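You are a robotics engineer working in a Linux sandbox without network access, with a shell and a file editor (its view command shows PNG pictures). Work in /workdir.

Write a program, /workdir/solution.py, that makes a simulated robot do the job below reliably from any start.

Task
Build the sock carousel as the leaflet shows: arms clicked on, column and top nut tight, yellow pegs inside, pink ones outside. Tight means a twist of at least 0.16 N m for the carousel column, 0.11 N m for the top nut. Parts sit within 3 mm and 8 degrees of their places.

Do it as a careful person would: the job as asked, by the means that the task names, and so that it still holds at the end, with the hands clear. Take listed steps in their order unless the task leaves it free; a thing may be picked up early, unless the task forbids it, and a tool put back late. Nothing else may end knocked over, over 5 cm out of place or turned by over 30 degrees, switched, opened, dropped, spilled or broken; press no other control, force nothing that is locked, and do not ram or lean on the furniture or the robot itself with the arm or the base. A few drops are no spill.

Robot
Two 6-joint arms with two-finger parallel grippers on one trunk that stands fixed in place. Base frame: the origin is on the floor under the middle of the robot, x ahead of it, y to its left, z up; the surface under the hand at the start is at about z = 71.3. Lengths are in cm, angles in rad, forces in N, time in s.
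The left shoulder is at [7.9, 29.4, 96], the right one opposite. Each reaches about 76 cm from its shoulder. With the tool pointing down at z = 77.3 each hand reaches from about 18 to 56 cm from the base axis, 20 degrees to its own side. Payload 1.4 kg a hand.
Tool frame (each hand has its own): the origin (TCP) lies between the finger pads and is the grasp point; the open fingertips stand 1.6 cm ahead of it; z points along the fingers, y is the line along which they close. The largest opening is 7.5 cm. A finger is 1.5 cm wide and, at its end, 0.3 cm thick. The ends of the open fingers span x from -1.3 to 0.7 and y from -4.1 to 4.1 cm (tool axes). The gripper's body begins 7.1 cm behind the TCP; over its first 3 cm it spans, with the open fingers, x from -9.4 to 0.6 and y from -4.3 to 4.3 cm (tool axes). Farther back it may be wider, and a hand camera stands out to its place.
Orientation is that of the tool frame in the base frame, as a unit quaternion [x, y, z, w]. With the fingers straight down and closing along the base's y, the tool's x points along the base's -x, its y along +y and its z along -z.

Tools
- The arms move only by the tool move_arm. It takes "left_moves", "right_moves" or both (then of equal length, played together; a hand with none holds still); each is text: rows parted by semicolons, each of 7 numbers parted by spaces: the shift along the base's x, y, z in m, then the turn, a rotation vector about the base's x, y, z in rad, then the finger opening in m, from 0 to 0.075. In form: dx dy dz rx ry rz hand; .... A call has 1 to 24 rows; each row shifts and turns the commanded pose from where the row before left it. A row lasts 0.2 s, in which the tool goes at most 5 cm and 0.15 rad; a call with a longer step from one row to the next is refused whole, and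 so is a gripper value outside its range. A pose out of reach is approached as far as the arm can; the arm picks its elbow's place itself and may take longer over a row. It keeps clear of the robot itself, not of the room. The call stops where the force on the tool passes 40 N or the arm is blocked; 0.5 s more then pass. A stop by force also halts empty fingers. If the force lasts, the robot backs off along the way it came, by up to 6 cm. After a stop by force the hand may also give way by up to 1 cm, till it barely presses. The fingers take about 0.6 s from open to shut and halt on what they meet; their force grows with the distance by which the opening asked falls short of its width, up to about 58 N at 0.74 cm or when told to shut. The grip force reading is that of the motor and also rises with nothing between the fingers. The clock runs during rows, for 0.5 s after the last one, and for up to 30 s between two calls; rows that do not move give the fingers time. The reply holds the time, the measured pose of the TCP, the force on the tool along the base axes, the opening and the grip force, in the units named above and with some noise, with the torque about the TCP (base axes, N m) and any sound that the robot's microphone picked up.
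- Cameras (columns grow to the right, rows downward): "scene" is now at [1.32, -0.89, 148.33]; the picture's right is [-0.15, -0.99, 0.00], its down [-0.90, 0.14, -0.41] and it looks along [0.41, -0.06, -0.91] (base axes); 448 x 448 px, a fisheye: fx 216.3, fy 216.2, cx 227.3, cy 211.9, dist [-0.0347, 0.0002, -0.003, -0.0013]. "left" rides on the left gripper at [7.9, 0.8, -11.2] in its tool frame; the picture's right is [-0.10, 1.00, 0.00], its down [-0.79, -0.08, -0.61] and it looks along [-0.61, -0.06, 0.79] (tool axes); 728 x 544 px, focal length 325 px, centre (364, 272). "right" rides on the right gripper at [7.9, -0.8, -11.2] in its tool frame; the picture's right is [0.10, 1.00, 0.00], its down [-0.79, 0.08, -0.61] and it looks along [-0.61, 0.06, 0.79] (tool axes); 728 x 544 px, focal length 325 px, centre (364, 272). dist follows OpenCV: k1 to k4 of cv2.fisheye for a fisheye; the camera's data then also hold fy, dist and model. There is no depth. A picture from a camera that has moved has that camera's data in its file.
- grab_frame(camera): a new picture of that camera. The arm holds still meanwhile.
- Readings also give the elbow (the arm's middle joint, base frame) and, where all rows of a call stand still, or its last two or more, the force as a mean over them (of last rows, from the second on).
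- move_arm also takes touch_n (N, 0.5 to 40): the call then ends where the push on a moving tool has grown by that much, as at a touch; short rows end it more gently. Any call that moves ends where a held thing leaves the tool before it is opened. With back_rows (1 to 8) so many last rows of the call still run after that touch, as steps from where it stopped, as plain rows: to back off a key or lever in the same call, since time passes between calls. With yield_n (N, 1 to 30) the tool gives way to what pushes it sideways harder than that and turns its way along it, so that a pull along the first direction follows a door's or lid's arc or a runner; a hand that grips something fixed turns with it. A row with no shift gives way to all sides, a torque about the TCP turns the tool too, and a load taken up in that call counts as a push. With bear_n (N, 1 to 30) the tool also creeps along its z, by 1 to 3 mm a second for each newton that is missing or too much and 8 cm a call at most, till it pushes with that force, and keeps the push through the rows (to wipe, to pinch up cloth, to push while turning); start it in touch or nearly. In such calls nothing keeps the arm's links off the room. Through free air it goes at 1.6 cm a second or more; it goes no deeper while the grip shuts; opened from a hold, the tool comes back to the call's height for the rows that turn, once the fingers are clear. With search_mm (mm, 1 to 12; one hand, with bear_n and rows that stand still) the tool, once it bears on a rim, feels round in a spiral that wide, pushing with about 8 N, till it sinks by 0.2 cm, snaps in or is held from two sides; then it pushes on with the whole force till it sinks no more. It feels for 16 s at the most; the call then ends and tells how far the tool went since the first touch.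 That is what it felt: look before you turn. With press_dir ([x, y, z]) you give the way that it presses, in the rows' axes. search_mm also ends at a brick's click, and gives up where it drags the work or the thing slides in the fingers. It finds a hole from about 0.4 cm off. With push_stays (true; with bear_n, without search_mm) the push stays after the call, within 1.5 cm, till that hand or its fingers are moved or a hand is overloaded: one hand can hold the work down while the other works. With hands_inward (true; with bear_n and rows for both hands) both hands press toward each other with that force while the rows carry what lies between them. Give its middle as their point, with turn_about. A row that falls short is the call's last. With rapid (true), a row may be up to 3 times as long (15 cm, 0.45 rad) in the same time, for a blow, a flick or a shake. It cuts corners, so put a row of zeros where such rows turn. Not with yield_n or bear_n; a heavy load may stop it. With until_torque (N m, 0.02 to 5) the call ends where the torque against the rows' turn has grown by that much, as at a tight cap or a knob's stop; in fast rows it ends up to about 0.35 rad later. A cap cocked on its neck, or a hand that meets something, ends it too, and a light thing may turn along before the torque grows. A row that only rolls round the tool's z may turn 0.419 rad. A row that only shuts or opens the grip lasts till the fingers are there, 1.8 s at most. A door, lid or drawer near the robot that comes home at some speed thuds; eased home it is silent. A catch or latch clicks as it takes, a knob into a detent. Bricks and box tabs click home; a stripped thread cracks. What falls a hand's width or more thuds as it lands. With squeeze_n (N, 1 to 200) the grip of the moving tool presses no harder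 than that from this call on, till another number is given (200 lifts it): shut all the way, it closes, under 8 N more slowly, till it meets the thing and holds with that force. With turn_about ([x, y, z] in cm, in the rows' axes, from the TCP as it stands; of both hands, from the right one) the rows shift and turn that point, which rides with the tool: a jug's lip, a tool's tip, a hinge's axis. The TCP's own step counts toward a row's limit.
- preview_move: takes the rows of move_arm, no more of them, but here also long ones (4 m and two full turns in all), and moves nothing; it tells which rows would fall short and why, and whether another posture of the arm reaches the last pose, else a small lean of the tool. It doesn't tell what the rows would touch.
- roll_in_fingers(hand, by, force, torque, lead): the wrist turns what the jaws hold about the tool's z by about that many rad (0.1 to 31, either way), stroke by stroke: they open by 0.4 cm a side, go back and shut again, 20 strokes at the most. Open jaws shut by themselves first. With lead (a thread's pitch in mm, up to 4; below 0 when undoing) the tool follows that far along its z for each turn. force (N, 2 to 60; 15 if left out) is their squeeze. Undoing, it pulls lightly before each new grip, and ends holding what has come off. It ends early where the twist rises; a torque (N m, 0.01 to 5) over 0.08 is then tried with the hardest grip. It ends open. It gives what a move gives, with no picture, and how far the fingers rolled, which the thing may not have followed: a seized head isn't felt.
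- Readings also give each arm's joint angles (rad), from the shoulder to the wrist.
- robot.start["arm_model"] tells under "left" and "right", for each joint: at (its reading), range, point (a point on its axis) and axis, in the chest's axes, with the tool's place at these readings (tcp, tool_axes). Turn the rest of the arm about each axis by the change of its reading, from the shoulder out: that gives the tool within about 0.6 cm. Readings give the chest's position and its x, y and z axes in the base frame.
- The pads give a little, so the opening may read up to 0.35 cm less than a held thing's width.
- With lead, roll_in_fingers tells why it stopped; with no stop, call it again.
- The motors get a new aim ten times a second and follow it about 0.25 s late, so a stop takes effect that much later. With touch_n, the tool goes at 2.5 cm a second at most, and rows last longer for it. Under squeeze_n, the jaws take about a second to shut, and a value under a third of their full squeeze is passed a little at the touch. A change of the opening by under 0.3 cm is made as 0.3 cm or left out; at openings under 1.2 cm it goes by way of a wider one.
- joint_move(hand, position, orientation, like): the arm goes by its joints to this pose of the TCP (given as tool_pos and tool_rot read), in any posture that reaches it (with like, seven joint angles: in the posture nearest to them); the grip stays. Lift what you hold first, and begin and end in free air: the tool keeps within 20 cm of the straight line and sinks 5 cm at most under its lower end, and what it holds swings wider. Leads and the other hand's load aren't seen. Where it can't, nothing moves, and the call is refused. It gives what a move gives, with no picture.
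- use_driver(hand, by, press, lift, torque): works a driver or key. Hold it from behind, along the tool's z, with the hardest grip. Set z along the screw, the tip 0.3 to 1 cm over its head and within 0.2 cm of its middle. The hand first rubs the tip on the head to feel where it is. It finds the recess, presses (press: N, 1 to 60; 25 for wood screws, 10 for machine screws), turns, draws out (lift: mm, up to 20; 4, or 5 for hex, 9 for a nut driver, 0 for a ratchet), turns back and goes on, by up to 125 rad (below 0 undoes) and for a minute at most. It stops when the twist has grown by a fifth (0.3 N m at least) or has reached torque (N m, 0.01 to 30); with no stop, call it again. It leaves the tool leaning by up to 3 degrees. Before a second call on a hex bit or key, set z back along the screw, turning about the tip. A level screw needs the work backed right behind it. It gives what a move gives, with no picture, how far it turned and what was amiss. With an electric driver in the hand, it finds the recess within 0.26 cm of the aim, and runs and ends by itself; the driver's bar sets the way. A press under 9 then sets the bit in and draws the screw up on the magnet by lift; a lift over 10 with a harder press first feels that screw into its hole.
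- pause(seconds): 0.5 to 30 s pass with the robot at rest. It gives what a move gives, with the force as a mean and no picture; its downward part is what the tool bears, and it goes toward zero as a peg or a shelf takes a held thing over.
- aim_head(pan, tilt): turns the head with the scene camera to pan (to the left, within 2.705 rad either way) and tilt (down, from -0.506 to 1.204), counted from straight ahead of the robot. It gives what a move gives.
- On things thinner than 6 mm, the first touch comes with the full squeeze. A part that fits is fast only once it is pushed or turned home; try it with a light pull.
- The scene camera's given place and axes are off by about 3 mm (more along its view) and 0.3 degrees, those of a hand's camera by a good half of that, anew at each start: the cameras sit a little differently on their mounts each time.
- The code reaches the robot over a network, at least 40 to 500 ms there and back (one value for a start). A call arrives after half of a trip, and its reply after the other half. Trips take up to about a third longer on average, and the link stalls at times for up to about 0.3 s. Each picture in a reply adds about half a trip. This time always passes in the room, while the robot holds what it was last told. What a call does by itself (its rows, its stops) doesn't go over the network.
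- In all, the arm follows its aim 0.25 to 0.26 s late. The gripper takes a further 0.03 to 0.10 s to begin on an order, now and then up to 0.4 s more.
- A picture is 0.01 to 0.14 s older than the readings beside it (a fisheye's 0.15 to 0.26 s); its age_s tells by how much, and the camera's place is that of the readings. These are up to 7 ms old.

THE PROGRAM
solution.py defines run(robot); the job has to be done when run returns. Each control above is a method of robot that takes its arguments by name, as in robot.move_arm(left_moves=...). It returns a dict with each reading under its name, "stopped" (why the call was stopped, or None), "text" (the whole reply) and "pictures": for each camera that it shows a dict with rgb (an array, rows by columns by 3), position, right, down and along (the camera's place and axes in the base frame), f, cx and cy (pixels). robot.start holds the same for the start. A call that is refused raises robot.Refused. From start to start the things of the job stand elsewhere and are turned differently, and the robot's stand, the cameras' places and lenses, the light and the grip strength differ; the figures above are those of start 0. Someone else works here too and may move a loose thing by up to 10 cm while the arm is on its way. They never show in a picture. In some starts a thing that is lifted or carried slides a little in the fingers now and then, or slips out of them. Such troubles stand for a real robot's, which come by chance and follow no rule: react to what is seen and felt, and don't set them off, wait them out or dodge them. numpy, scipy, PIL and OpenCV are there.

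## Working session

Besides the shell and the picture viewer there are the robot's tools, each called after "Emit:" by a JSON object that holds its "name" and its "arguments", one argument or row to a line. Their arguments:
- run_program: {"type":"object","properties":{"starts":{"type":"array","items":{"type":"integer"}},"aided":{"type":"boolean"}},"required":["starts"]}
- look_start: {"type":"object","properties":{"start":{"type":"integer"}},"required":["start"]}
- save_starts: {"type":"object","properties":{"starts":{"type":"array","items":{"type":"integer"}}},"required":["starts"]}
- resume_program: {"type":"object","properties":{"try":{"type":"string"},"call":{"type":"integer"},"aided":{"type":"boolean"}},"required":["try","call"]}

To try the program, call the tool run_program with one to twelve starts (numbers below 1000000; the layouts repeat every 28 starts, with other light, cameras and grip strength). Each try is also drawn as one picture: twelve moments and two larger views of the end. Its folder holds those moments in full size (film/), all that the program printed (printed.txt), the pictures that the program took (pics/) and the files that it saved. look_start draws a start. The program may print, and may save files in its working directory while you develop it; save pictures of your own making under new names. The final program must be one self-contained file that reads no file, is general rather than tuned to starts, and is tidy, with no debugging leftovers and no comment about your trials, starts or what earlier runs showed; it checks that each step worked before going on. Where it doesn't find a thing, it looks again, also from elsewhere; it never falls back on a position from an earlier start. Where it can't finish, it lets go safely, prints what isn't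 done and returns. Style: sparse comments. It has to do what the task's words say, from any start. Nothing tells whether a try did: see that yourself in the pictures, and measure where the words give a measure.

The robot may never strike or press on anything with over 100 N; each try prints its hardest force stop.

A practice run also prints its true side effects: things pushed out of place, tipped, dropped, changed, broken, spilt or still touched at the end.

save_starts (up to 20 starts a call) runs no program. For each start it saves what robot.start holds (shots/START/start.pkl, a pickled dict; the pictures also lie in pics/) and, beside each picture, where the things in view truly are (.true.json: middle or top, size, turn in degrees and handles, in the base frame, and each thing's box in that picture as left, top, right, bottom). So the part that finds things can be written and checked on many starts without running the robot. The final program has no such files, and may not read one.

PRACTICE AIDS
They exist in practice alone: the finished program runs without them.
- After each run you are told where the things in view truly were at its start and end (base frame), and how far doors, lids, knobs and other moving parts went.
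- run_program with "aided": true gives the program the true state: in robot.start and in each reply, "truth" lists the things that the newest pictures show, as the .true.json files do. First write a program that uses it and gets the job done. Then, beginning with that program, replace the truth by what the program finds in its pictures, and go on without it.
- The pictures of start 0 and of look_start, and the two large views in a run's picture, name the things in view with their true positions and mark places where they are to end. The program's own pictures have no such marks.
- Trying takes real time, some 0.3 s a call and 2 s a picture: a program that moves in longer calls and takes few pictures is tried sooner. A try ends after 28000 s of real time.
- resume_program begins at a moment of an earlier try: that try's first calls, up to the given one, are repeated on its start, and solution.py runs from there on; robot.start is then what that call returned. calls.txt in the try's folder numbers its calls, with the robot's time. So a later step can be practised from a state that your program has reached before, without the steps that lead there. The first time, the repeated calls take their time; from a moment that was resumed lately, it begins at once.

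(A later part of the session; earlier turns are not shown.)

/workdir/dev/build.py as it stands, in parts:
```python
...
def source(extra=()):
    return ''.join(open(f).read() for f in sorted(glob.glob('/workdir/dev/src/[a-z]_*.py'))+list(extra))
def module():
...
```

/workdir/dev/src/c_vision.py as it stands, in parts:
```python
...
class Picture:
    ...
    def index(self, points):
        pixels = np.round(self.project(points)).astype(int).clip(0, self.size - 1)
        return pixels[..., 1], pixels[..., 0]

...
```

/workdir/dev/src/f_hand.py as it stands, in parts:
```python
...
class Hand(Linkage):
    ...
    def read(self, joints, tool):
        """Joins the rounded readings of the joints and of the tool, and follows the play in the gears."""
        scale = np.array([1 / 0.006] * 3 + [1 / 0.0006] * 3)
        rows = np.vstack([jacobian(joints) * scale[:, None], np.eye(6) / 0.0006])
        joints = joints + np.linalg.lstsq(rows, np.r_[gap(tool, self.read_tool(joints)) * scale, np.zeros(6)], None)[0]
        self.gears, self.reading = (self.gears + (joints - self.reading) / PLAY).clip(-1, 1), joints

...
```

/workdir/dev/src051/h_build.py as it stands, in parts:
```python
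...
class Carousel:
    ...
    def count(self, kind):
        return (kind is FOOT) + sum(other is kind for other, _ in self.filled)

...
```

```bash
cd /workdir && cat > dev/ed.py <<'E'
def path(f):
    if '/' in f: return f
    return '/workdir/dev/src/'+f+('' if f.endswith('.py') else '.py')
def sub(f,a,b,n=1):
    f=path(f)
    s=open(f).read(); assert s.count(a)>=1,(f,a); assert n==0 or s.count(a)==n,(f,a,s.count(a)); open(f,'w').write(s.replace(a,b))
def between(f,a,b,new):
    f=path(f)
    s=open(f).read(); i=s.index(a); j=s.index(b,i) if b else len(s); open(f,'w').write(s[:i]+new+s[j:])
E
dev/py /tmp/e.py; diff -r dev/src dev/src051 | grep -c '^[<>]'; cat dev/src/f_hand.py
```

```text
79
# ---------------------------------------------------------------- moving a hand

FRICTION = np.array([0.0075, 0.019, 0.011, 0.0095, 0.0125, 0.0125])
STIFFNESS = np.array([70, 70, 60, 10, 10, 10])
PLAY = np.array([0.003, 0.003, 0.002, 0.002, 0.003, 0.003])
SCATTER = np.array([0.0018, 0.004, 0.0035, 0.003, 0.002, 0.0015])
JOINT_SETS = np.array(list(np.ndindex((2,) * 6)))[1:]


def jacobian(joints):
    """How each joint moves the tool, in cm and rad."""
    frames = chain(joints)
    axes = np.stack([frame[..., :3, :3] @ axis for frame, axis in zip(frames, AXES)], -2)
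    arms = np.stack([frames[-1][..., :3, 3] - frame[..., :3, 3] for frame in frames[:-1]], -2)
    return np.swapaxes(np.concatenate([np.cross(axes, arms), axes], -1), -1, -2)


def bend(joints, force):
    """The lead with which the soft joints make the tool press with this force."""
    return np.asarray(force) / 100 @ jacobian(joints)[..., :3, :] / STIFFNESS


@dataclass
class Load:
    """A part in the fingers; seat is its pose in the tool frame, taken is that pose as of the pick or the last slip."""
    kind: Kind
    seat: np.ndarray
    taken: np.ndarray
    width: float
    move: Move

    @property
    def points(self):
        return carry(self.seat, cloud(self.kind.shape, 0.8))


class Hand(Linkage):
    """One arm in motion. Its joints stop short of their aim, so the aim runs ahead by a lead for each direction."""

    def __init__(self, robot, name):
        super().__init__(name, robot.start)
        self.robot, self.told, self.anchored, self.heard = robot, WIDE, False, ''
        self.reading, self.gears = np.zeros(6), np.zeros(6)
        self.load, self.last_held = None, np.full(3, -100.0)
        self.note(robot.start)
        self.aim = self.reading
        self.leads = self.usual_leads = np.array([-FRICTION, FRICTION])

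    def note(self, reply):
        self.reply = reply
        self.heard += str(reply.get('heard') or '')
        self.read(self.from_reading(reply[self.name + '_joint angles']), read_pose(reply, self.name))
        self.width = reply[self.name + '_gripper_width']
        self.force = np.array(reply.get(self.name + '_mean force', reply[self.name + '_wrist_force']))
        self.torque = np.array(reply[self.name + '_torque'])
        if self.load:
            self.last_held = self.here[:3, 3]

    def read(self, joints, tool):
        """Joins the rounded readings of the joints and of the tool, and follows the play in the gears."""
        scale = np.array([1 / 0.006] * 3 + [1 / 0.0006] * 3)
        rows = np.vstack([jacobian(joints) * scale[:, None], np.eye(6) / 0.0006])
        joints = joints + np.linalg.lstsq(rows, np.r_[gap(tool, self.read_tool(joints)) * scale, np.zeros(6)], None)[0]
        self.gears, self.reading = (self.gears + (joints - self.reading) / PLAY).clip(-1, 1), joints

    @property
    def joints(self):
        return self.reading + self.errors[24:] * self.gears

    @property
    def here(self):
        return self.tool(self.joints)

    def look(self):
        shot = self.robot.grab_frame(camera=self.name)['pictures'][self.name]
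        self.read(self.reading, camera_pose(shot) @ inverse(self.mount))
        return self.develop(shot)

    def develop(self, shot):
        camera = self.here @ self.lens()
        grey = shot['rgb'][470:530, 280:460].reshape(-1, 3).mean(0)
        picture = Picture(shot['rgb'], camera, shot['f'], (shot['cx'] - 0.5, shot['cy'] - 0.5), grey)
        picture.view = View(self, self.reading, self.gears, camera)
        picture.cover_hand(self.here, self.width)
        return picture

    def send(self, aims, opening=None, **options):
        """Plays the aims as rows; tells whether all of them ran."""
        self.told = self.told if opening is None else min(opening, WIDE)
        while len(aims):
            stops = np.vstack([self.aim, aims])
            tools = self.read_tool(stops)
            steps = gap(tools[1:], tools[:-1]) / (3 if options.get('rapid') else 1)
            counts = np.maximum(length(steps[:, :3]) / 4.5, length(steps[:, 3:]) / 0.14).astype(int) + 2
            aims = np.vstack([np.linspace(a, b, count)[1:] for a, b, count in zip(stops, stops[1:], counts)])
            batch, aims = np.vstack([self.aim, aims[:24]]), aims[24:]
            tools = self.read_tool(batch)
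            rows = gap(tools[1:], tools[:-1]) * [0.01, 0.01, 0.01, 1, 1, 1]
            text = '; '.join(' '.join('%.6f' % value for value in (*row, self.told / 100)) for row in rows)
            self.aim = batch[-1]
            self.note(self.robot.move_arm(**{self.name + '_moves': text}, **options))
            if self.reply['stopped']:
                self.aim, self.anchored = self.reading, False
                return False
            if 'out of reach' in self.reply['text']:
                self.anchor()
        return True

    def lead_along(self, path, slack=0.0015):
        aims, aim, at = [], self.joints + (self.aim - self.joints).clip(*self.leads), self.joints
        for stop in path:
            moves = np.abs(stop - at) > slack
            aim = np.where(moves, stop + np.where(stop > at, self.leads[1], self.leads[0]), aim)
            at = np.where(moves, stop, at)
            aims.append(aim)
        return np.array(aims)

    def follow(self, path, push=0.0, opening=None, way=-Z, **options):
        """Takes the tool along a path of joints, pressing along way with push; the fingers move first."""
        aims = np.clip(self.lead_along(path) + bend(path, push * way), self.low, self.high)
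        if opening is not None and abs(min(opening, WIDE) - self.told) > 0.05:
            aims = np.vstack([self.aim, aims])
        return self.send(aims, opening, **options)

    def paced(self, start, end, pace):
        tools = self.read_tool(np.linspace(start, end, 9))
        steps = gap(tools[1:], tools[:-1])
        count = 8 * max(length(steps[:, :3]).max() / pace, length(steps[:, 3:]).max() / (0.03 * pace + 0.005))
        return np.linspace(start, end, int(count) + 2)[1:]

    def swing(self, *stops, pace=4.0, **options):
        stops = [self.joints, *stops]
        return self.follow(np.vstack([self.paced(a, b, pace) for a, b in zip(stops, stops[1:])]), **options)

    def line(self, target, pace):
        """Joints that take the tool straight toward target, as far as the arm reaches."""
        start = self.tool(self.joints)
        step = gap(target, start)
        count = int(max(length(step[:3]) / pace, length(step[3:]) / 0.12)) + 1
        path = self.joints_for(nudge(start, np.outer(np.arange(count + 1) / count, step)))
        path = path[np.cumprod(self.leeway(path) > -0.02) > 0]
        return path[1:] if len(path) > 1 else self.joints[None]

    def slide(self, target, pace=1.5, **options):
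        return self.follow(self.line(target, pace), **options)

    def stay(self, rows, opening=None, **options):
        return self.send(np.tile(self.aim, (rows, 1)), opening, **options)

    def relax(self):
        """Takes the strain off the joints, so that nothing springs when the fingers open."""
        self.send(np.tile(self.joints + self.leads.mean(0), (2, 1)))

    def step_to(self, goal, least=0.0015):
        """A short step in free air, from which the leads are learnt. No aim stays where its joint is about to slip."""
        start, goal = self.joints, goal.clip(self.low + FRICTION, self.high - FRICTION)
        aims = self.lead_along(np.vstack([self.paced(start, goal, 0.8), goal, goal]), least)
        rest = goal + (aims[-1] - goal).clip(*(self.leads + np.outer([0.4, -0.4], FRICTION)))
        if not self.send(np.vstack([aims, rest]).clip(self.low, self.high)):
            raise Trouble('the %s hand has met something' % self.name)
        if 'out of reach' not in self.reply['text']:
            leads = self.leads + 0.6 * (goal - self.joints).clip(-0.01, 0.01) * (np.outer([-1, 1], goal - start) > least)
            self.leads = leads.clip(np.outer([-2, 0], FRICTION) - 0.008, np.outer([0, 2], FRICTION) + 0.008)
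            self.usual_leads = 0.88 * self.usual_leads + 0.12 * self.leads

    def settle(self, target, within=0.1, tries=4):
        goal = self.line(target, 2.0)[-1]
        for _ in range(tries):
            miss = gap(self.tool(goal), self.here)
            if length(miss[:3]) + 4 * length(miss[3:]) > within + 0.02:
                self.step_to(goal)

    def slopes(self, tip):
        """How each joint moves a frame that rides on the tool."""
        return lever(self.here[:3, :3] @ tip[:3, 3]) @ both(self.base(self.errors)[:3, :3]) @ jacobian(self.joints)

    def miss(self, tip, rim, hover, weights):
        """How far tip is from hovering over rim so that the shoulder alone lowers it in, weighted along rim's axes."""
        way = self.slopes(tip)[:3, 1] / self.slopes(tip)[2, 1]
        weight = weights @ both(rim[:3, :3]).T
        weight[:, 2] -= weight[:, :2] @ way[:2] * bool(hover)
        return weight @ gap(shifted(rim, hover * way), self.here @ tip), weight @ self.slopes(tip)

    def trim(self, *aim, tries=4):
        """Takes out the miss with those joints that do it most exactly."""
        for _ in range(tries):
            miss, slopes = self.miss(*aim)
            if length(miss) < 0.8:
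                break
            steps = np.linalg.pinv(slopes * JOINT_SETS[:, None]) @ miss
            left = ((steps @ slopes.T - miss) ** 2).sum(1) + JOINT_SETS @ (length(slopes.T) * SCATTER) ** 2
            self.step_to(self.joints + steps[left.argmin()], 1e-4)

    def dip(self, tip, depth):
        """Lowers tip by the shoulder alone."""
        self.follow(self.joints - np.outer([0.5, 1, 1], depth / self.slopes(tip)[2, 1] * np.eye(6)[1]))

    def points(self):
        return hand_points(self.width, self.load and self.load.points)

    def holds(self):
        return bool(self.load) and -0.5 < self.width - self.load.width < 0.35

    def check_load(self):
        if not self.holds():
            raise Trouble('the %s is not held properly' % self.load.kind.name)

    def anchor(self):
        """Makes the aim known again after the robot has moved it by itself."""
        tool = self.read_tool(self.reading)
        self.aim, self.anchored = self.reading, False
        with suppress(self.robot.Refused):
            self.note(self.robot.joint_move(hand=self.name, position=list(tool[:3, 3]), like=list(self.to_reading(self.aim)),
                                            orientation=list(Rotation.from_matrix(tool[:3, :3]).as_quat())))
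            self.anchored = True
```

```bash
cd /workdir && cat dev/src/g_job.py
```

```text
# ---------------------------------------------------------------- the job

def tool_pose(at, facing, tilt=0.0, roll=0.0):
    """Fingers down, leaning their tips by tilt toward the heading facing, and rolled about themselves."""
    return pose(at) @ about(Z, facing) @ about(Y, PI - tilt) @ about(Z, roll)


PARKED = np.array([-1.2, -0.15, 1.8, 1.49, 0, 0])


class Workplace:
    def __init__(self, robot):
        self.robot, self.random = robot, np.random.default_rng(1)
        self.hands = [Hand(robot, name) for name in ('left', 'right')]
        self.carousel, self.tight, self.doubt = None, set(), 0
        for hand in self.hands:
            hand.anchor()
            hand.swing(np.r_[hand.aim[0], PARKED[1:]], self.parking(hand))
        robot.aim_head(pan=-0.15, tilt=0.95)
        self.room = Room(self.overview())
        self.ground = Heights.ground(self.room, self.hands)
        self.map = Map(self.room, self.hands)

    def overview(self):
        plan = plan_view(self.robot.grab_frame(camera='scene')['pictures']['scene'])
        plan.view = View(None, None, None, plan.camera)
        return plan

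    def loose(self, kind):
        return kind.count - (self.carousel.count(kind) if self.carousel else 0)

    @staticmethod
    def parking(hand):
        return PARKED * [hand.side, 1, 1, 1, 1, 1]

    def heights(self, *without):
        bodies = [(part.kind.shape, part.frame) for part in self.map.parts if part not in without]
        return Heights(self.ground, bodies + (self.carousel.bodies() if self.carousel else []))

    @staticmethod
    def route(hand, goal, points, heights, margin):
        """Stops on a free way to goal: straight if it can be, else over higher or drawn-in postures."""
        def clear(a, b):
            path = hand.paced(a, b, 1.5)
            need = np.full(len(path), margin)
            need[:4], need[-4:] = min(margin, ends.get(id(a), margin)), min(margin, ends.get(id(b), margin))
            return (heights.arm_clearance(hand, path, points) >= np.maximum(need, MARGINS[0])).all()

        def above(joints):
            lifted = [hand.joints_for(shifted(hand.tool(joints), rise * Z)) for rise in (4, 9, 15)]
            raised = [joints - [0, bend, 0, 0, 0, 0] for bend in (0.15, 0.35)]
            drawn = [np.r_[joints[0], lift, 1.55, 1.3, 0, joints[5]] for lift in (0.1, -0.3)]
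            return [joints] + [stop for stop in lifted + raised + drawn if hand.leeway(stop) > 0.02 and clear(joints, stop)]
        start = hand.joints.copy()
        ends = {id(joints): float(heights.arm_clearance(hand, joints[None], points)[0]) for joints in (start, goal)}
        if clear(start, goal):
            return [goal]
        pairs = [(a, b) for b in above(goal) for a in above(start)]
        for a, b in sorted(pairs, key=lambda ab: length(ab[0] - start) + length(ab[0] - ab[1]) + length(ab[1] - goal)):
            if clear(a, b):
                return [stop for stop in (a, b) if stop is not start and stop is not goal] + [goal]
        return None

    def park(self, hands):
        for hand in hands:
            if np.abs(hand.aim - self.parking(hand)).max() > 0.15:
                self.go(hand, self.parking(hand))
            hand.anchored = False

    def travel(self, hand, goal, opening=None):
        self.park([other for other in self.hands if other is not hand])
        self.go(hand, goal, opening)

    def go(self, hand, goal, opening=None):
        if hand.leeway(goal) < -0.02:
            raise Trouble('the %s arm does not reach so far' % hand.name)
        if not hand.anchored:
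            hand.anchor()
        hand.leads, heights, points = hand.usual_leads, self.heights(), hand.points()
        if opening is not None:
            points = hand_points(min(opening, WIDE))
            swept = np.vstack([hand_points(width) for width in np.linspace(hand.width, min(opening, WIDE), 6)])
            for _ in range(3):
                if heights.clearance(carry(hand.here, swept)) < 0.6:
                    hand.slide(shifted(hand.here, 2.5 * Z))
        stops = next(filter(None, (self.route(hand, goal, points, heights, margin) for margin in (2.0, 1.0, 0.6))), None)
        if not stops:
            raise NoWay('no free way for the %s arm' % hand.name)
        if not hand.swing(*stops, opening=opening):
            raise Trouble('the %s arm was stopped: %s' % (hand.name, hand.reply['stopped']))

    def take_in(self, picture, slack):
        scene = picture.covered(self.carousel.bodies(), 0.2) if self.carousel else picture
        self.map.absorb(scene, detect(scene, self.room, slack, [kind for kind in KINDS if self.loose(kind)]), slack)
        self.map.adjust()
        self.map.prune(self.loose)
        return scene

    def scan(self, hand):
        known = sum(view.arm is hand and len(view.notes) > 1 for view in self.map.views)
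        return self.take_in(hand.look(), 1.0 if known < 2 else 0.6 if known < 5 else 0.25)

    def look_from(self, hand, joints):
        try:
            self.travel(hand, joints)
        except NoWay:
            return
        self.scan(hand)

    def viewpoints(self, hand, spots, weights, size):
        """Free postures that look toward these spots, and which of the spots each one shows."""
        rng = self.random
        aims = rng.choice(spots, size, p=weights / weights.sum()) + rng.normal(size=(size, 3)) * [4, 4, 0]
        tools = (tool_pose(aims, heading(aims - hand.shoulder[:3, 3]), rng.uniform(-0.15, 0.95, size))
                 @ about(X, rng.normal(0, 0.25, size)) @ about(Z, rng.uniform(-1.7, 1.7, size))
                 @ pose(np.outer(rng.uniform(11, 20, size), -Z)))
        joints = hand.joints_for(tools)
        joints = joints[(hand.leeway(joints) > 0.06) & (tools[:, 2, 3] > TABLE + 10)]
        joints = joints[self.heights().arm_clearance(hand, joints + [0, 0.06, 0, 0, 0, 0], hand_points(WIDE)) >= 2]
        local = carry(inverse(hand.camera(joints, 0.0, hand.errors)), spots)
        across, down = (local[..., k] / np.maximum(local[..., 2], 0.1) for k in (0, 1))
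        return joints, (np.abs(across) < 0.9) & (down > -0.7) & (down < -0.05) & (local[..., 2] < 33)

    def survey(self, hand, count):
        """Looks at the table from varied postures, chosen to show many parts and to tell the arm's errors apart."""
        looks = np.array([part.looks for part in self.map.parts], float)
        joints, shows = self.viewpoints(hand, np.array([part.middle for part in self.map.parts]), 1 + 0 * looks, 1500)
        trials = hand.errors + np.vstack([np.zeros(len(ERROR_SPREAD)), np.diag(ERROR_SPREAD) * 1e-3])
        cameras = hand.camera(joints[:, None], 0.0, trials)
        slopes = gap(cameras[:, 1:], cameras[:, :1]) * 1e3 * [1, 1, 1, 25, 25, 25] / 0.15
        slopes *= (np.minimum(shows.sum(1), 4)[:, None, None] / 4) ** 2
        known, chosen = np.eye(len(ERROR_SPREAD)), []
        for _ in range(count):
            gain = np.linalg.slogdet(np.eye(6) + np.swapaxes(slopes, 1, 2) @ np.linalg.inv(known) @ slopes)[1]
            best = np.argmax(gain + shows @ (1.5 / (1 + looks) ** 2))
            known, looks = known + slopes[best] @ slopes[best].T, looks + shows[best]
            chosen.append(best)
        for step in range(count):
            best = min(chosen, key=lambda k: -shows[k].sum() if step < 2 else length(joints[k] - hand.aim))
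            chosen.remove(best)
            self.look_from(hand, joints[best])

    def search(self, kind, count, looks):
        """Looks round the table until so many parts of this kind are known, first where the head sees their colour."""
        if len(self.map.sure(kind)) >= count:
            return True
        self.park(self.hands)
        plan = self.take_in(self.overview(), 0.3)
        plan = plan.covered([(part.kind.shape, part.frame) for part in self.map.parts if part.looks and part.merit > 0.5], 0.7)
        spots = box_points((10, -85, TABLE + 1), (85, 45, TABLE + 1), 2.5)
        spots = spots[self.room.holds(spots, 0.5)]
        colour = cv2.blur(np.float32(plan.masks[kind.colour] & plan.free & ~plan.draw(LEAFLET, self.room.leaflet)), (17, 17))
        weights = 0.004 + colour[plan.index(spots)]
        for hand in self.hands:
            weights += 0.03 * np.exp(-(length((spots - hand.last_held)[:, :2]) / 12) ** 2)
        for _ in range(looks):
            options = [(hand, *view) for hand in self.hands for view in zip(*self.viewpoints(hand, spots, weights, 300))]
            hand, joints, shows = max(options, key=lambda option: option[2] @ weights)
            self.look_from(hand, joints)
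            weights[shows] *= 0.35
            trace('search', kind.name, len(self.map.sure(kind)), count)
            if len(self.map.sure(kind)) >= count:
                return True
        return False

    @staticmethod
    def access(hand, frames, grips, heights, picking, rise=4.0):
        """For each grip, the cost of the best of these part poses (inf if none can be served), and that pose."""
        tools = (frames[:, None] @ grips.frames).reshape(-1, 4, 4)
        ways = -6 * tools[:, :3, 2] if picking else np.tile(rise * Z, (len(tools), 1))
        joints = hand.joints_for(shifted(tools[:, None], ways[:, None] * np.array([[0], [0.25], [0.6], [1]])))
        leeway = hand.leeway(joints).min(1).reshape(len(frames), -1)
        joints = joints.reshape(*leeway.shape, 4, 6)
        guess = 0.04 / np.maximum(leeway, 1e-3) + 0.1 * np.nan_to_num(joints[..., 0, 4:] ** 2).sum(-1)
        guess[leeway < 0.015] = np.inf
        if picking:
            guess += 2.5 * (heights.clearance(carry(tools, SIGHT_LINES)) == 0).reshape(guess.shape)
        costs = np.full(len(grips.widths), np.inf)
        chosen = np.zeros(len(costs), int)
        for k, opening in enumerate(grips.openings(1.8 if picking else 1.1)):
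            points = hand_points(opening)
            order = np.argsort(guess[:, k])[:np.isfinite(guess[:, k]).sum()]
            order = order[heights.clearance(carry(tools.reshape(*leeway.shape, 4, 4)[order, k], points)) > 0]
            for batch in np.array_split(order, len(order) // 6 + 1):
                if len(batch) and guess[batch[0], k] + 0.15 < costs[k]:
                    room = heights.arm_clearance(hand, joints[batch, k], points).min(1)
                    total = np.where(room > 0, guess[batch, k] + 0.3 / (room + 0.05), np.inf)
                    if total.min() < costs[k]:
                        costs[k], chosen[k] = total.min(), batch[total.argmin()]
        return costs, frames[chosen]

    def free_spots(self, heights, radius):
        """Places on the table with room round them, those in easy reach of both arms first."""
        room = cv2.distanceTransform(np.uint8(heights.top <= TABLE), cv2.DIST_L2, 5)[::5, ::5] * heights.STEP
        spots = np.c_[np.argwhere(room > -1) * 5 * heights.STEP + heights.CORNER, np.full(room.size, TABLE)]
        reach = np.array([length((spots - hand.shoulder[:3, 3])[:, :2]) for hand in self.hands])
        score = np.minimum(room.ravel(), radius + 4) - 0.2 * np.abs(reach.min(0) - 36) - 0.1 * reach.max(0)
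        score -= 0.5 * np.maximum(0, 28 - spots[:, 0])
        score[(room.ravel() < radius + 0.5) | (reach.min(0) > 56) | ~self.room.holds(spots, radius + 1.5)] = -np.inf
        chosen = []
        while np.isfinite(score.max()) and len(chosen) < 14:
            chosen.append(spots[score.argmax()])
            score[length(spots - chosen[-1]) < 5] = -np.inf
        return chosen

    def stages(self, kind, source, heights):
        """Poses in which a part from source can be set down on the way: standing, or lying as it does."""
        here = point(source, kind.shape.middle)
        rests = [rest for rest, _, _ in kind.rests if rest[2, 2] > 0.9 or abs(rest[2, :3] @ source[2, :3]) > 0.7]
        spots = self.free_spots(heights, 2.5) + [here] * bool(self.room.holds(here, 3))
        shape = cloud(kind.shape, 0.8)
        for spot in spots:
            for rest in rests:
                upright = rest[2, 2] > 0.9
                for yaw in yaws(1 if upright and kind in (COLUMN, HUB, NUT) else 12, 2 * PI)[:6 if upright and kind.fold == 2 else 12]:
                    frame = lying_at(kind, rest, yaw, spot)
                    points = carry(frame, shape)
                    if heights.clearance(points + 0.2 * Z) >= 1 and self.room.holds(points, 1.5).all():
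                        yield frame

    def pick_costs(self, hand, part, grips, heights):
        """Like access; a standing peg may also be gripped askew, since the pads turn it true."""
        sources = variants(part.kind, part.frame)
        costs, chosen = self.access(hand, sources, grips, heights, True)
        if part.kind in PEGS.values() and part.upright and (costs + grips.costs).min() > 2.5:
            askew, turned = self.access(hand, np.vstack([sources @ about(Z, turn) for turn in (-0.35, 0.35)]), grips, heights, True)
            better = askew + 1.5 < costs
            costs[better], chosen[better] = askew[better] + 1.5, turned[better]
        return costs, chosen

    def direct(self, part, ends, heights):
        """The moves that take a part straight to one of the ends, which are moves without a source."""
        for hand in self.hands:
            own = [end for end in ends if end.hand is hand]
            if own:
                grips = sum((end.grip for end in own[1:]), own[0].grip)
                for end, cost, source in zip(own, *self.pick_costs(hand, part, grips, heights)):
                    if np.isfinite(cost):
                        yield replace(end, cost=end.cost + cost, part=part, source=source)

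    def holds_on(self, part, heights):
        """For each hand, the best grips that it can take on a part where it lies, with their costs and sources."""
        grips = sum(SPARE_GRIPS[part.kind], GRIPS[part.kind])
        for hand in self.hands:
            costs, sources = self.pick_costs(hand, part, grips, heights)
            order = np.argsort(costs + grips.costs)[:min(10, np.isfinite(costs).sum())]
            if len(order):
                yield hand, grips[order], (costs + grips.costs)[order], sources[order]

    def detours(self, part, onward):
        """Moves that set a part down elsewhere; onward gives the cost of going on from a pose."""
        kind, heights = part.kind, self.heights(part)
        holds = list(self.holds_on(part, heights))
        stages = list(self.stages(kind, part.frame, heights)) if holds else []
        moves, fee = [], DETOUR - 0.3 + 3 * (kind in PEGS.values())
        for index in self.random.permutation(len(stages))[:150]:
            options = []
            for hand, grips, costs, sources in holds:
                down, targets = self.access(hand, variants(kind, stages[index]), grips, heights, False)
                k = np.argmin(costs + 2 * down)
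                options.append(Move(fee + costs[k] + 2 * down[k], part, hand, grips[[k]], sources[k], targets[k]))
            move = min(options, key=lambda option: option.cost)
            if np.isfinite(move.cost):
                moves.append(replace(move, cost=move.cost + onward(move.target)))
            if sum(move.cost < FAR for move in moves) >= 10:
                break
        return moves

    def remoteness(self, place):
        return abs(min(length((place - hand.shoulder[:3, 3])[:2]) for hand in self.hands) - 42)

    def drags(self, part, heights):
        """Moves that slide a flat part over the table with the shut fingertips."""
        if part.kind not in HANDLES or not part.upright:
            return
        body, points = carry(part.frame, cloud(part.kind.shape, 0.8)) + 0.2 * Z, hand_points(0)
        ways = outward(yaws(18, 2 * PI))[:, None] * np.arange(1, 13)[:, None]
        swept = body + ways[:, :, None]
        free = (heights.clearance(swept) >= np.minimum(0.1 * np.arange(1, 13), 0.6)) & self.room.holds(swept, 0).all(-1)
        for hand, (spots, grips, share) in product(self.hands, HANDLES[part.kind]):
            for spot in carry(part.frame, spots):
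                behind = ways[:, 0] @ unit((part.middle - spot) * (X + Y))
                hooking = part.kind is NUT and share == 1
                rows = np.flatnonzero(free[:, 2] & (behind > (0.9 if hooking else -2)))
                if not len(rows) or length((spot - hand.shoulder[:3, 3])[:2]) > 76:
                    continue
                costs, sources = self.access(hand, pose(spot) @ about(Z, yaws(24, 2 * PI)), grips, heights, False)
                for k in np.argsort(costs + grips.costs)[:min(2, np.isfinite(costs).sum())]:
                    joints = hand.joints_for(shifted(sources[k] @ grips.frames[k], ways[rows]))
                    room = np.minimum.accumulate(heights.arm_clearance(hand, joints, points) * free[rows], 1)
                    for row, step in np.argwhere(room > 0):
                        if step % 3 == 2 and step < (3 if share < 1 else 6 if hooking else 12):
                            cost = DETOUR + 1 + costs[k] + grips.costs[k] + 0.3 / (room[row, step] + 0.05)
                            cost += (1 - share) * (3 - behind[rows[row]] + self.random.random())
                            target = shifted(sources[k], ways[rows[row], step])
                            yield Move(cost, part, hand, grips[[k]], sources[k], target, share=share)

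    def shifts(self, part, onward):
        """The most promising drags, with the cost of going on."""
        best = {}
        for move in sorted(self.drags(part, self.heights(part)), key=lambda option: -option.cost):
            best[tuple(np.round(move.way, 1))] = move
        moves = sorted(best.values(), key=lambda move: move.cost + 0.3 * self.remoteness(part.middle + move.way))
        return [replace(move, cost=move.cost + onward(shifted(part.frame, move.way))) for move in moves[:24]]

    def outlook(self, part):
        """A function that tells how hard the part is to grip in a pose, once all is gone but the finished carousel."""
        heights = Heights(self.ground, [(ENVELOPE, self.carousel.frame)] + [(BLOCK.shape, block.frame) for block in self.map.of(BLOCK)])
        return lambda frame: min((costs[0] for _, _, costs, _ in self.holds_on(replace(part, frame=frame), heights)), default=FAR)

    def clearings(self, part):
        """Moves that take a neighbour out of the way of a part that no hand can get at."""
        def is_free(*gone):
            heights = self.heights(part, *gone)
            return any(self.holds_on(part, heights)) or any(
                self.remoteness(part.middle + move.way) < self.remoteness(part.middle) - 4 for move in self.drags(part, heights))
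        blockers = [other for other in self.map.parts if other is not part and other.kind in GRIPS
                    and length(other.middle - part.middle) < 24]
        if not is_free(*blockers):
            return []
        for other in sorted(blockers, key=lambda other: -length(other.middle - part.middle)):
            if is_free(*(rest for rest in blockers if rest is not other)):
                blockers.remove(other)
        moves = []
        for other in blockers:
            outlook = self.outlook(other)
            moves += self.detours(other, lambda frame: outlook(frame) + max(0, 22 - length(frame[:3, 3] - part.middle)))
        return moves


DETOUR, SPIN, FAR = 2.0, 1.2, 30.0
ENVELOPE = Shape().solid(ring(11.3, 0), ring(11.3, 15))
```

```bash
cd /workdir && sed -n 1,432p dev/src/c_vision.py
```

```text
# ---------------------------------------------------------------- pictures

def finger_shape(side):
    def level(back, front, thickness, z):
        return oblong((front - back) / 2, thickness / 2, z, (front + back) / 2, side * thickness / 2)
    return (Shape().solid(level(-2.2, 0.6, 0.6, 0), level(-0.7, 0.45, 0.3, 1.6))
            .solid(level(-4.0, 0.65, 1.3, -2), level(-2.2, 0.6, 0.6, 0))
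            .solid(level(-6.3, 0.7, 2.6, -4), level(-4.0, 0.65, 1.3, -2))
            .solid(level(-10, 0.7, 2.6, -8), level(-10, 0.7, 2.6, -5.3), level(-6.3, 0.7, 2.6, -4)))


FINGERS = {side: finger_shape(side) for side in (-1, 1)}
PALM = Shape().solid(oblong(5.5, 5, -12, -4.8), oblong(5.5, 5, -5.7, -4.8))


def camera_pose(shot):
    frame = pose(shot['position'])
    u, _, v = np.linalg.svd(np.array([shot['right'], shot['down'], shot['along']]).T)
    frame[:3, :3] = u @ v
    return frame


def grow(mask, pixels):
    size = 2 * abs(int(pixels)) + 1
    kernel = cv2.getStructuringElement(cv2.MORPH_ELLIPSE, (size, size))
    return (cv2.dilate if pixels > 0 else cv2.erode)(mask.astype(np.uint8), kernel) > 0


TINTS = {'yellow': (0.75, 0.75, -1.5), 'pink': (1.5, -1.5, 0)}


class Picture:
    """A pinhole picture with its colour masks. free tells where none of the covers is in the way."""

    def __init__(self, rgb, camera, focal, centre, grey):
        self.rgb, self.camera, self.focal, self.centre = rgb.astype(np.float32), camera, focal, np.array(centre)
        self.size = np.array(rgb.shape[1::-1])
        smooth = cv2.GaussianBlur(self.rgb, (0, 0), 0.8) * (grey.mean() / grey) + 3
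        red, blue = np.log(smooth[..., 0] / smooth[..., 1]), np.log(smooth[..., 2] / smooth[..., 1])
        light = smooth.mean(2)
        table = (red < -0.1) & (red > -0.33) & (blue > 0.03)
        self.light = np.median(light[table]) if table.mean() > 0.02 else 2 * grey.mean()
        self.masks = {'table': table, 'teal': red < -0.42, 'pink': (red > 0.17) & (blue > 0.02),
                      'yellow': (blue < -0.3) & (blue + 2.2 * red < -0.2),
                      'wood': (red > 0.12) & (blue < -0.18) & (blue + 2.2 * red > -0.2),
                      'white': (np.abs(red) < 0.085) & (np.abs(blue) < 0.09) & (light > 0.8 * self.light)}
        self.free = np.ones(table.shape, bool)
        self.covers, self.view, self.gamma = [], None, 2.7

    @property
    def eye(self):
        return self.camera[:3, 3]

    def project(self, points):
        local = (points - self.eye) @ self.camera[:3, :3]
        return local[..., :2] / np.maximum(local[..., 2:], 0.5) * self.focal + self.centre

    def index(self, points):
        pixels = np.round(self.project(points)).astype(int).clip(0, self.size - 1)
        return pixels[..., 1], pixels[..., 0]

    def depth(self, points):
        return (points - self.eye) @ self.camera[:3, 2]

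    def cast(self, pixel, height):
        ray = self.camera[:3, :3] @ np.r_[(pixel - self.centre) / self.focal, 1]
        return self.eye + ray * (height - self.eye[2]) / min(ray[2], -1e-3)

    def shows(self, points, skip=None):
        pixels = self.project(points)
        shown = ((pixels >= 4) & (pixels < self.size - 4)).all(-1) & (self.depth(points) > 2)
        doubtful = np.flatnonzero(shown)[~self.free[tuple(pixels[shown].astype(int).T[::-1])]]
        for shape, frame, margin in self.covers:
            if len(doubtful) and shape is not skip:
                back = inverse(frame)
                shown[doubtful] &= ~shape.hides(carry(back, points[doubtful]), point(back, self.eye), margin)
        return shown

    def draw(self, shape, frame, corner=(0, 0), size=None, scale=1.0, holes=False):
        """The outline of a shape, filled, in a window of the picture."""
        mask = np.zeros(tuple(self.size if size is None else size)[::-1], np.uint8)

        def fill(points, value):
            pixels = (self.project(carry(frame, points)) - corner + 0.5) * scale - 0.5
            cv2.fillConvexPoly(mask, cv2.convexHull(np.int32(pixels.clip(-5000, 5000) * 16)), value, cv2.LINE_8, 4)
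        for solid in shape.solids:
            fill(solid, 1)
        for rim, facing in shape.holes if holes else ():
            if (self.eye - point(frame, rim[0])) @ frame[:3, :3] @ facing > 0:
                fill(rim, 0)
        return mask > 0

    def window(self, shape, frame, margin):
        pixels = self.project(carry(frame, shape.corners)).clip(-300, self.size + 300)
        corner = np.floor(pixels.min(0) - margin).astype(int)
        return corner, np.ceil(pixels.max(0) + margin).astype(int) - corner

    def cover(self, shape, frame, margin):
        self.covers.append((shape, frame, margin))
        self.free &= ~grow(self.draw(shape, frame), 1.5 + abs(margin) * self.focal / 10)

    def covered(self, bodies, margin):
        twin = copy.copy(self)
        twin.free, twin.covers = self.free.copy(), list(self.covers)
        for shape, frame in bodies:
            twin.cover(shape, frame, margin)
        return twin

    def tinted(self, colour):
        """For the pegs' colours, a twin that shows how much there is of it rather than light and shade."""
        twin = copy.copy(self)
        if colour in TINTS:
            twin.rgb, twin.gamma = np.dstack([self.rgb @ np.float32(TINTS[colour])] * 3), 1
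        return twin

    def cover_hand(self, tool, opening):
        self.cover(PALM, tool, 0.2)
        for side, finger in FINGERS.items():
            self.cover(finger, tool @ pose(side * opening / 2 * Y), 0.13)


def crop(image, corner, size):
    return cv2.warpAffine(image.astype(np.float32), np.float32([[1, 0, -corner[0]], [0, 1, -corner[1]]]),
                          (int(size[0]), int(size[1])), flags=cv2.INTER_NEAREST)


def find_edges(picture, pixels, normals, reach):
    """Distance along each normal to the nearest strong edge, and its strength. Blur is even only in linear light."""
    steps = np.arange(-reach - 2, reach + 2.01, 0.5)
    along = np.c_[-normals[:, 1], normals[:, 0]]
    profile = 0
    for side in (-1, 0, 1):
        at = np.float32(pixels[:, None] + steps[:, None] * normals[:, None] + side * along[:, None])
        profile = profile + cv2.remap(picture.rgb, at[..., 0], at[..., 1], cv2.INTER_LINEAR) / 3
    rise, steps = length(profile[:, 4:] - profile[:, :-4]) * 95 / picture.light, steps[2:-2]
    peak = np.zeros_like(rise)
    peak[:, 1:-1] = (rise[:, 1:-1] >= rise[:, :-2]) & (rise[:, 1:-1] > rise[:, 2:])
    best = (rise * peak * np.exp(-0.8 * (steps / reach) ** 2)).argmax(1).clip(1, len(steps) - 2)
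    rows, linear = np.arange(len(best)), profile ** picture.gamma
    a, b, c = (length(linear[rows, best + k + 4] - linear[rows, best + k]) for k in (-1, 0, 1))
    return steps[best] + (0.25 * (a - c) / np.minimum(a - 2 * b + c, -1e-6)).clip(-0.8, 0.8), (rise * peak)[rows, best]


def edge_rows(picture, shape, frame, reach):
    """For each visible edge point: its miss in pixels, how a nudge of the shape moves it, strength and share."""
    eye = point(inverse(frame), picture.eye)
    points, directions, share = shape.edges(eye, 4 * length(eye - shape.middle) / picture.focal)
    points, directions = carry(frame, points), directions @ frame[:3, :3].T
    keep = picture.shows(points, shape)
    if keep.sum() < 6:
        return np.zeros(0), np.zeros((0, 6)), np.zeros(0), np.zeros(0)
    points, directions = points[keep], directions[keep]
    pixels = picture.project(points)
    along = unit(picture.project(points + 1e-3 * directions) - pixels)
    normals = np.c_[-along[:, 1], along[:, 0]]
    miss, strength = find_edges(picture, pixels, normals, reach)
    slope = np.c_[normals * picture.focal, -(normals * (pixels - picture.centre)).sum(1)]
    slope = slope / picture.depth(points)[:, None] @ picture.camera[:3, :3].T
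    return miss, np.c_[slope, np.cross(points - frame[:3, 3], slope)], strength, share[keep]


def stiffness(spread, axes=np.eye(3)):
    return both(axes) @ np.diag(1.0 / np.square(spread)) @ both(axes).T


@dataclass
class Fit:
    """frame with the information and pull of the edges about it, and the share of edges that were met."""
    frame: np.ndarray
    information: np.ndarray
    pull: np.ndarray
    met: float
    count: float


def fit(pictures, shape, start, prior, centre=None, reaches=(5, 4, 3, 2, 2)):
    """Moves a shape from start until its edges lie on those of the pictures; prior holds it to centre."""
    frame, centre = start, start if centre is None else centre
    for reach in reaches:
        miss, rows, strength, share = map(np.concatenate, zip(*(edge_rows(p, shape, frame, reach) for p in pictures)))
        step, rest = np.zeros(6), miss
        for _ in range(4):
            weight = share * np.minimum(strength / 25, 1) ** 2 / (1 + (3 * rest / reach) ** 2) ** 2
            information, pull = rows.T @ (rows * weight[:, None]), rows.T @ (weight * miss)
            step = np.linalg.solve(information + prior, pull + prior @ gap(centre, frame))
            rest = miss - rows @ step
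        frame = nudge(frame, step)
    met = (share * (np.abs(rest) < 0.9) * np.minimum(strength / 15, 1)).sum() / (share.sum() + 1)
    return Fit(frame, information, pull - information @ step, met, share.sum())


def agreement(picture, shape, frame, reach):
    """How well the shape's edges, as they stand, lie on edges of the picture."""
    miss, _, strength, share = edge_rows(picture, shape, frame, reach)
    return (share * np.tanh(strength / 15) * np.exp(-2 * (miss / reach) ** 2)).sum() / (share.sum() + 10)


def coverage(picture, kind, frame):
    """Shares of the outline that are in view and of the right colour, and of its border that is so too or is table."""
    if picture.depth(carry(frame, kind.shape.corners)).min() < 2:
        return 0, 0, 0, 0
    corner, size = picture.window(kind.shape, frame, 8)
    body = picture.draw(kind.shape, frame, corner, size)
    core = grow(picture.draw(kind.shape, frame, corner, size, holes=True), -1)
    border = grow(body, 5) & ~grow(body, 2)
    free, colour, table = (crop(m, corner, size) > 0
                           for m in (picture.free, picture.masks[kind.colour], picture.masks['table']))

    def share(mask, region):
        return (mask & region).sum() / (region.sum() + 1e-3)
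    return share(free, body), share(colour, core & free), share(colour, border & free), share(table, border & free)


def match_outline(picture, kind, frames, evidence, reach):
    """Slides each pose's outline over the evidence; gives the best score and shift in pixels for each."""
    middle = picture.project(point(frames[0], kind.shape.middle))
    extent = max(np.abs(picture.project(carry(frame, kind.shape.corners)) - middle).max() for frame in frames[::2])
    scale = min(1.0, 30 / extent)
    half, reach = int(extent * scale) + 5, int(reach * scale) + 2
    corner = middle + 0.5 - (half + reach) / scale
    warp = np.float32([[scale, 0, (0.5 - corner[0]) * scale - 0.5], [0, scale, (0.5 - corner[1]) * scale - 0.5]])
    patch = cv2.warpAffine(evidence, warp, (2 * (half + reach),) * 2)
    found = []
    for frame in frames:
        body = picture.draw(kind.shape, frame, corner + reach / scale, (2 * half, 2 * half), scale, holes=True)
        border = grow(body, 3) & ~body
        template = np.float32(body / (body.sum() + 1) - border / (border.sum() + 1))
        _, score, _, best = cv2.minMaxLoc(cv2.matchTemplate(patch, template, cv2.TM_CCORR))
        found.append((score, (np.array(best) - reach) / scale))
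    return found


def snap(picture, kind, frame, reach):
    """Slides a pose sideways by up to reach, until its outline covers the part's colour."""
    colour, table = (picture.masks[name] & picture.free for name in (kind.colour, 'table'))
    middle = point(frame, kind.shape.middle)
    if picture.depth(carry(frame, kind.shape.corners)).min() < 2:
        return frame
    (score, shift), = match_outline(picture, kind, [frame], np.float32(colour + 0.45 * ~(colour | table)),
                                    reach * picture.focal / picture.depth(middle))
    return shifted(frame, picture.cast(picture.project(middle) + shift, middle[2]) - middle) if score > 0.4 else frame


@dataclass
class Sighting:
    kind: Kind
    frame: np.ndarray
    fit: Fit
    score: float
    seen: float
    vote: float
    part: 'Part' = None


def lying_at(kind, rest, yaw, place):
    frame = kind.shape.on_table(about(Z, yaw) @ rest)
    return shifted(frame, (place - point(frame, kind.shape.middle)) * (X + Y))


def guesses(picture, kind, evidence, pixel, reach, area):
    for rest, turns, handicap in kind.rests:
        height = point(kind.shape.on_table(rest), kind.shape.middle)[2]
        place = picture.cast(pixel, height)
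        if not kind.shape.radius + 1 < picture.depth(place) < 150:
            continue
        first = lying_at(kind, rest, 0, place)
        if not 0.3 < area / (picture.draw(kind.shape, first).sum() + 1) < 6:
            continue
        frames = pose(place) @ about(Z, np.array(turns)) @ pose(-place) @ first
        found = match_outline(picture, kind, frames, evidence, reach)
        best = np.argmax([score for score, _ in found])
        if found[best][0] > 0.35:
            frame = lying_at(kind, rest, turns[best], picture.cast(pixel + found[best][1], height))
            yield frame, handicap
            if kind is COLUMN and len(turns) > 1:
                yield lying_at(kind, rest, turns[best] + PI, point(frame @ END_FOR_END, kind.shape.middle)), handicap


END_FOR_END = pose(COLLAR_TOP * Z, PI * X)
COLUMN_BODY = Shape().solid(ring(1.65, 0), ring(1.65, COLLAR_TOP))


def spindle_sign(picture, frame):
    """Positive if the column's thin spindle is seen where this pose has it, negative if it is seen to be missing."""
    axis = carry(frame, np.outer(np.linspace(COLLAR_TOP + 0.15, SPINDLE_TOP - 0.2, 12), Z))
    lanes = axis + np.outer([0, -0.5, 0.5], unit(np.cross(frame[:3, 2], axis[0] - picture.eye)))[:, None]
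    index, pixels, masks = picture.index(lanes), picture.project(lanes), picture.masks
    hidden = grow(picture.draw(COLUMN_BODY, frame), 1) | masks['pink'] | masks['yellow'] | masks['wood']
    shown = (picture.shows(lanes.reshape(-1, 3)).reshape(3, -1) & ~hidden[index]).all(0)
    along = unit(pixels[0, -1] - pixels[0, 0])
    miss, strength = find_edges(picture, pixels[1:].reshape(-1, 2), np.tile([-along[1], along[0]], (24, 1)), 2.5)
    edges = (np.tanh(strength / 20) * np.exp(-(miss / 2) ** 2)).reshape(2, -1).sum(0)
    return shown @ (edges - 0.7 - 0.5 * (masks['table'] | masks['teal'])[index][0]) / max(shown.sum(), 6)


def match_holes(picture, frame):
    """An arm's pose near frame, perhaps end for end, in which its bright top and dark holes match best."""
    grid = np.dstack(np.meshgrid(np.arange(-80, 81), np.arange(-24, 25), ARM_TOP * 10)) / 10
    face = np.abs(grid[12:-12, 28:-28, :2])
    pattern = np.float32((face < [ARM_END, 0.85]).all(2)) * 0.6 + 0.4
    for rim, _ in ARM.shape.holes:
        pattern[(np.abs(grid[12:-12, 28:-28] - rim.mean(0)) <= np.ptp(rim, axis=0) / 2 + 0.01).all(2)] = 0
    options = []
    for trial in frame @ about(Z, np.linspace(-0.2, 0.2, 11)):
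        spots = carry(trial, grid)
        at = np.float32(picture.project(spots))
        light = cv2.remap(picture.rgb, at[..., 0], at[..., 1], cv2.INTER_LINEAR).min(2)
        shown = picture.free[picture.index(spots)] & (light > 0)
        light = np.float32(np.where(shown, light, 0.8 * np.percentile(light * shown, 90)))
        for flip in (0, 1):
            scores = cv2.matchTemplate(light, pattern[:, ::1 - 2 * flip].copy(), cv2.TM_CCOEFF)
            _, score, _, best = cv2.minMaxLoc(scores)
            options.append((score, trial @ pose([best[0] / 10 - 2.8, best[1] / 10 - 1.2, 0], PI * flip * Z)))
    return max(options, key=lambda option: option[0])[1]


def judge(picture, kind, guess, handicap, slack):
    guess = match_holes(picture, guess) if kind is ARM else guess
    prior = stiffness([1, 1, 0.03 + slack, *[0.005 + slack / 12] * 2, 0.3])
    result = fit([picture], kind.shape, guess, prior)
    seen, inside, outside, table = coverage(picture, kind, result.frame)
    score = (inside - outside + result.met) / 2 - handicap - max(0, 0.25 - table) * 2 - max(0, 0.7 - seen)
    score -= 0.03 * ((result.frame[2, 3] - guess[2, 3]) / (0.1 + slack)) ** 2
    vote = 0.0
    if kind is COLUMN and guess[2, 2] < 0.5:
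        vote = spindle_sign(picture, result.frame) - spindle_sign(picture, result.frame @ END_FOR_END)
    middle = point(result.frame, kind.shape.middle)
    place = picture.cast(picture.project(middle), point(guess, kind.shape.middle)[2])
    frame = about(Z, gap(result.frame, guess)[5]) @ guess
    return Sighting(kind, shifted(frame, place - point(frame, kind.shape.middle)), result,
                    score + 0.1 * min(vote, 0), seen, vote)


def detect(picture, room, slack, kinds=KINDS):
    """The parts that rest on the table in a picture whose camera is known to within slack."""
    sightings = []
    for colour in dict.fromkeys(kind.colour for kind in kinds):
        mask = picture.masks[colour] & picture.free
        if colour == 'white':
            mask &= ~picture.draw(LEAFLET, room.leaflet)
        mask = grow(grow(grow(mask, 1), -2), 1)
        evidence = np.float32(mask) + 0.45 * (~picture.free | picture.masks['pink'] | picture.masks['yellow']) * ~mask
        evidence = cv2.GaussianBlur(np.float32(evidence), (0, 0), 0.7)
        for _ in range(3):
            count, labels, boxes, centres = cv2.connectedComponentsWithStats(np.uint8(mask))
            for k in range(1, count):
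                area, blob = boxes[k, 4], labels == k
                if area < 50 or not room.holds(picture.cast(centres[k], TABLE + 1), -1.5 - 2 * slack):
                    continue
                options = [judge(picture, kind, guess, handicap, slack) for kind in kinds if kind.colour == colour
                           for guess, handicap in guesses(picture, kind, evidence, centres[k],
                                                          boxes[k, 2:4].max() / 2, area)]
                best = max(options, key=lambda option: option.score, default=None)
                if best and best.score > 0.5 and room.holds(best.frame[:3, 3], -0.5 - 2 * slack):
                    sightings.append(best)
                    taken = grow(picture.draw(best.kind.shape, best.fit.frame), 3)
                    evidence[taken] = np.minimum(evidence[taken], 0.3)
                    blob &= taken
                mask &= ~blob
            mask = grow(grow(mask, -2), 2)
    return sightings


# ---------------------------------------------------------------- the room

def plan_view(shot, scale=6):
    """The fisheye's picture as a pinhole would take it that looks straight down."""
    fisheye = camera_pose(shot)
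    eye = fisheye[:3, 3]
    xs, ys = np.meshgrid(np.arange(125, -5, -1 / scale), np.arange(70, -100, -1 / scale), indexing='ij')
    local = (np.dstack([xs, ys, np.full_like(xs, TABLE)]) - eye) @ fisheye[:3, :3]
    off_axis = np.arctan2(length(local[..., :2]), local[..., 2])
    bent = off_axis * (1 + sum(k * off_axis ** (2 * i + 2) for i, k in enumerate(shot['dist'])))
    at = np.float32(unit(local[..., :2]) * bent[..., None] * [shot['f'], shot['fy']]
                    + [shot['cx'] - 0.5, shot['cy'] - 0.5])
    rgb = cv2.remap(shot['rgb'], at[..., 0], at[..., 1], cv2.INTER_CUBIC)
    camera = pose(eye)
    camera[:3, :3] = np.array([-Y, -X, -Z]).T
    colours = shot['rgb'].reshape(-1, 3).astype(float)
    grey = np.median(colours[colours.mean(1) > np.percentile(colours.mean(1), 70)], 0)
    return Picture(rgb, camera, scale * (eye[2] - TABLE), ((70 - eye[1]) * scale, (125 - eye[0]) * scale), grey)


LEAFLET_HALF, LEAFLET_DEPTH, LEAFLET_TOP = 21.0, 19.3, 26.5
LEAFLET = Shape().solid(oblong(10, LEAFLET_HALF + 0.4, 0, 9.8), oblong(0.5, LEAFLET_HALF + 0.4, LEAFLET_TOP, LEAFLET_DEPTH))


class Room:
    """The table, with x toward the wall behind it, and the leaflet that leans on that wall, from its front edge."""

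    def __init__(self, plan):
        blue = cv2.blur(np.float32(plan.masks['table'] | plan.masks['teal']), (9, 9)) > 0.5
        count, labels, boxes, _ = cv2.connectedComponentsWithStats(np.uint8(grow(grow(blue, -5), 5)))
        if count < 2:
            raise Trouble('the table is not in view')
        rows, columns = np.nonzero(labels[::2, ::2] == 1 + boxes[1:, 4].argmax())
        rays = np.c_[(2 * np.c_[columns, rows] - plan.centre) / plan.focal, np.ones(len(rows))]
        points = plan.eye + rays @ plan.camera[:3, :3].T * (plan.eye[2] - TABLE)
        middle, sides, turn = cv2.minAreaRect(np.float32(points[:, :2]))
        self.table = pose([*middle, TABLE], wrap(np.radians(turn) + PI / 2 * (sides[0] > sides[1]), PI) * Z)
        self.low, self.high = np.percentile(carry(inverse(self.table), points)[:, :2], [0.1, 99.9], 0)
        self.leaflet = self.find_leaflet(plan)

    def find_leaflet(self, plan):
        def border(inset):
            rise = np.array([1, 0, LEAFLET_TOP / LEAFLET_DEPTH])
            corners = [inset * X + (LEAFLET_HALF - inset) * side * Y for side in (1, -1)]
            return np.vstack([np.linspace(*corners, 60)] + [np.linspace(at, at + 6 * rise, 15) for at in corners])
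        paper = cv2.GaussianBlur(np.float32(plan.masks['white']) - plan.masks['table'], (0, 0), 2)
        best = self.table @ pose([self.high[0] - LEAFLET_DEPTH, 0, 0])
        for pace, across in ((1, 50), (0.2, 6)):
            steps = np.array(list(product(range(-4, 5), range(-across, across + 1), range(-4, 5)))) * pace
            frames = best @ pose(steps * (X + Y), np.outer(steps[:, 2], 0.03 * Z))
            inner, outer = (paper[plan.index(carry(frames, border(inset)))].mean(1) for inset in (0.7, -0.7))
            best = frames[np.argmax(inner - outer)]
        return best

    def holds(self, points, margin):
        """Whether these places lie on the open table, at least margin from its rim and from the leaflet."""
        top, sheet = ((points - frame[:3, 3]) @ frame[:3, :2] for frame in (self.table, self.leaflet))
        within = ((top > self.low + margin) & (top < self.high - margin)).all(-1)
        return within & ((sheet[..., 0] < -margin) | (np.abs(sheet[..., 1]) > LEAFLET_HALF + margin))


class Trouble(Exception):
    pass


class NoWay(Trouble):
    pass
```

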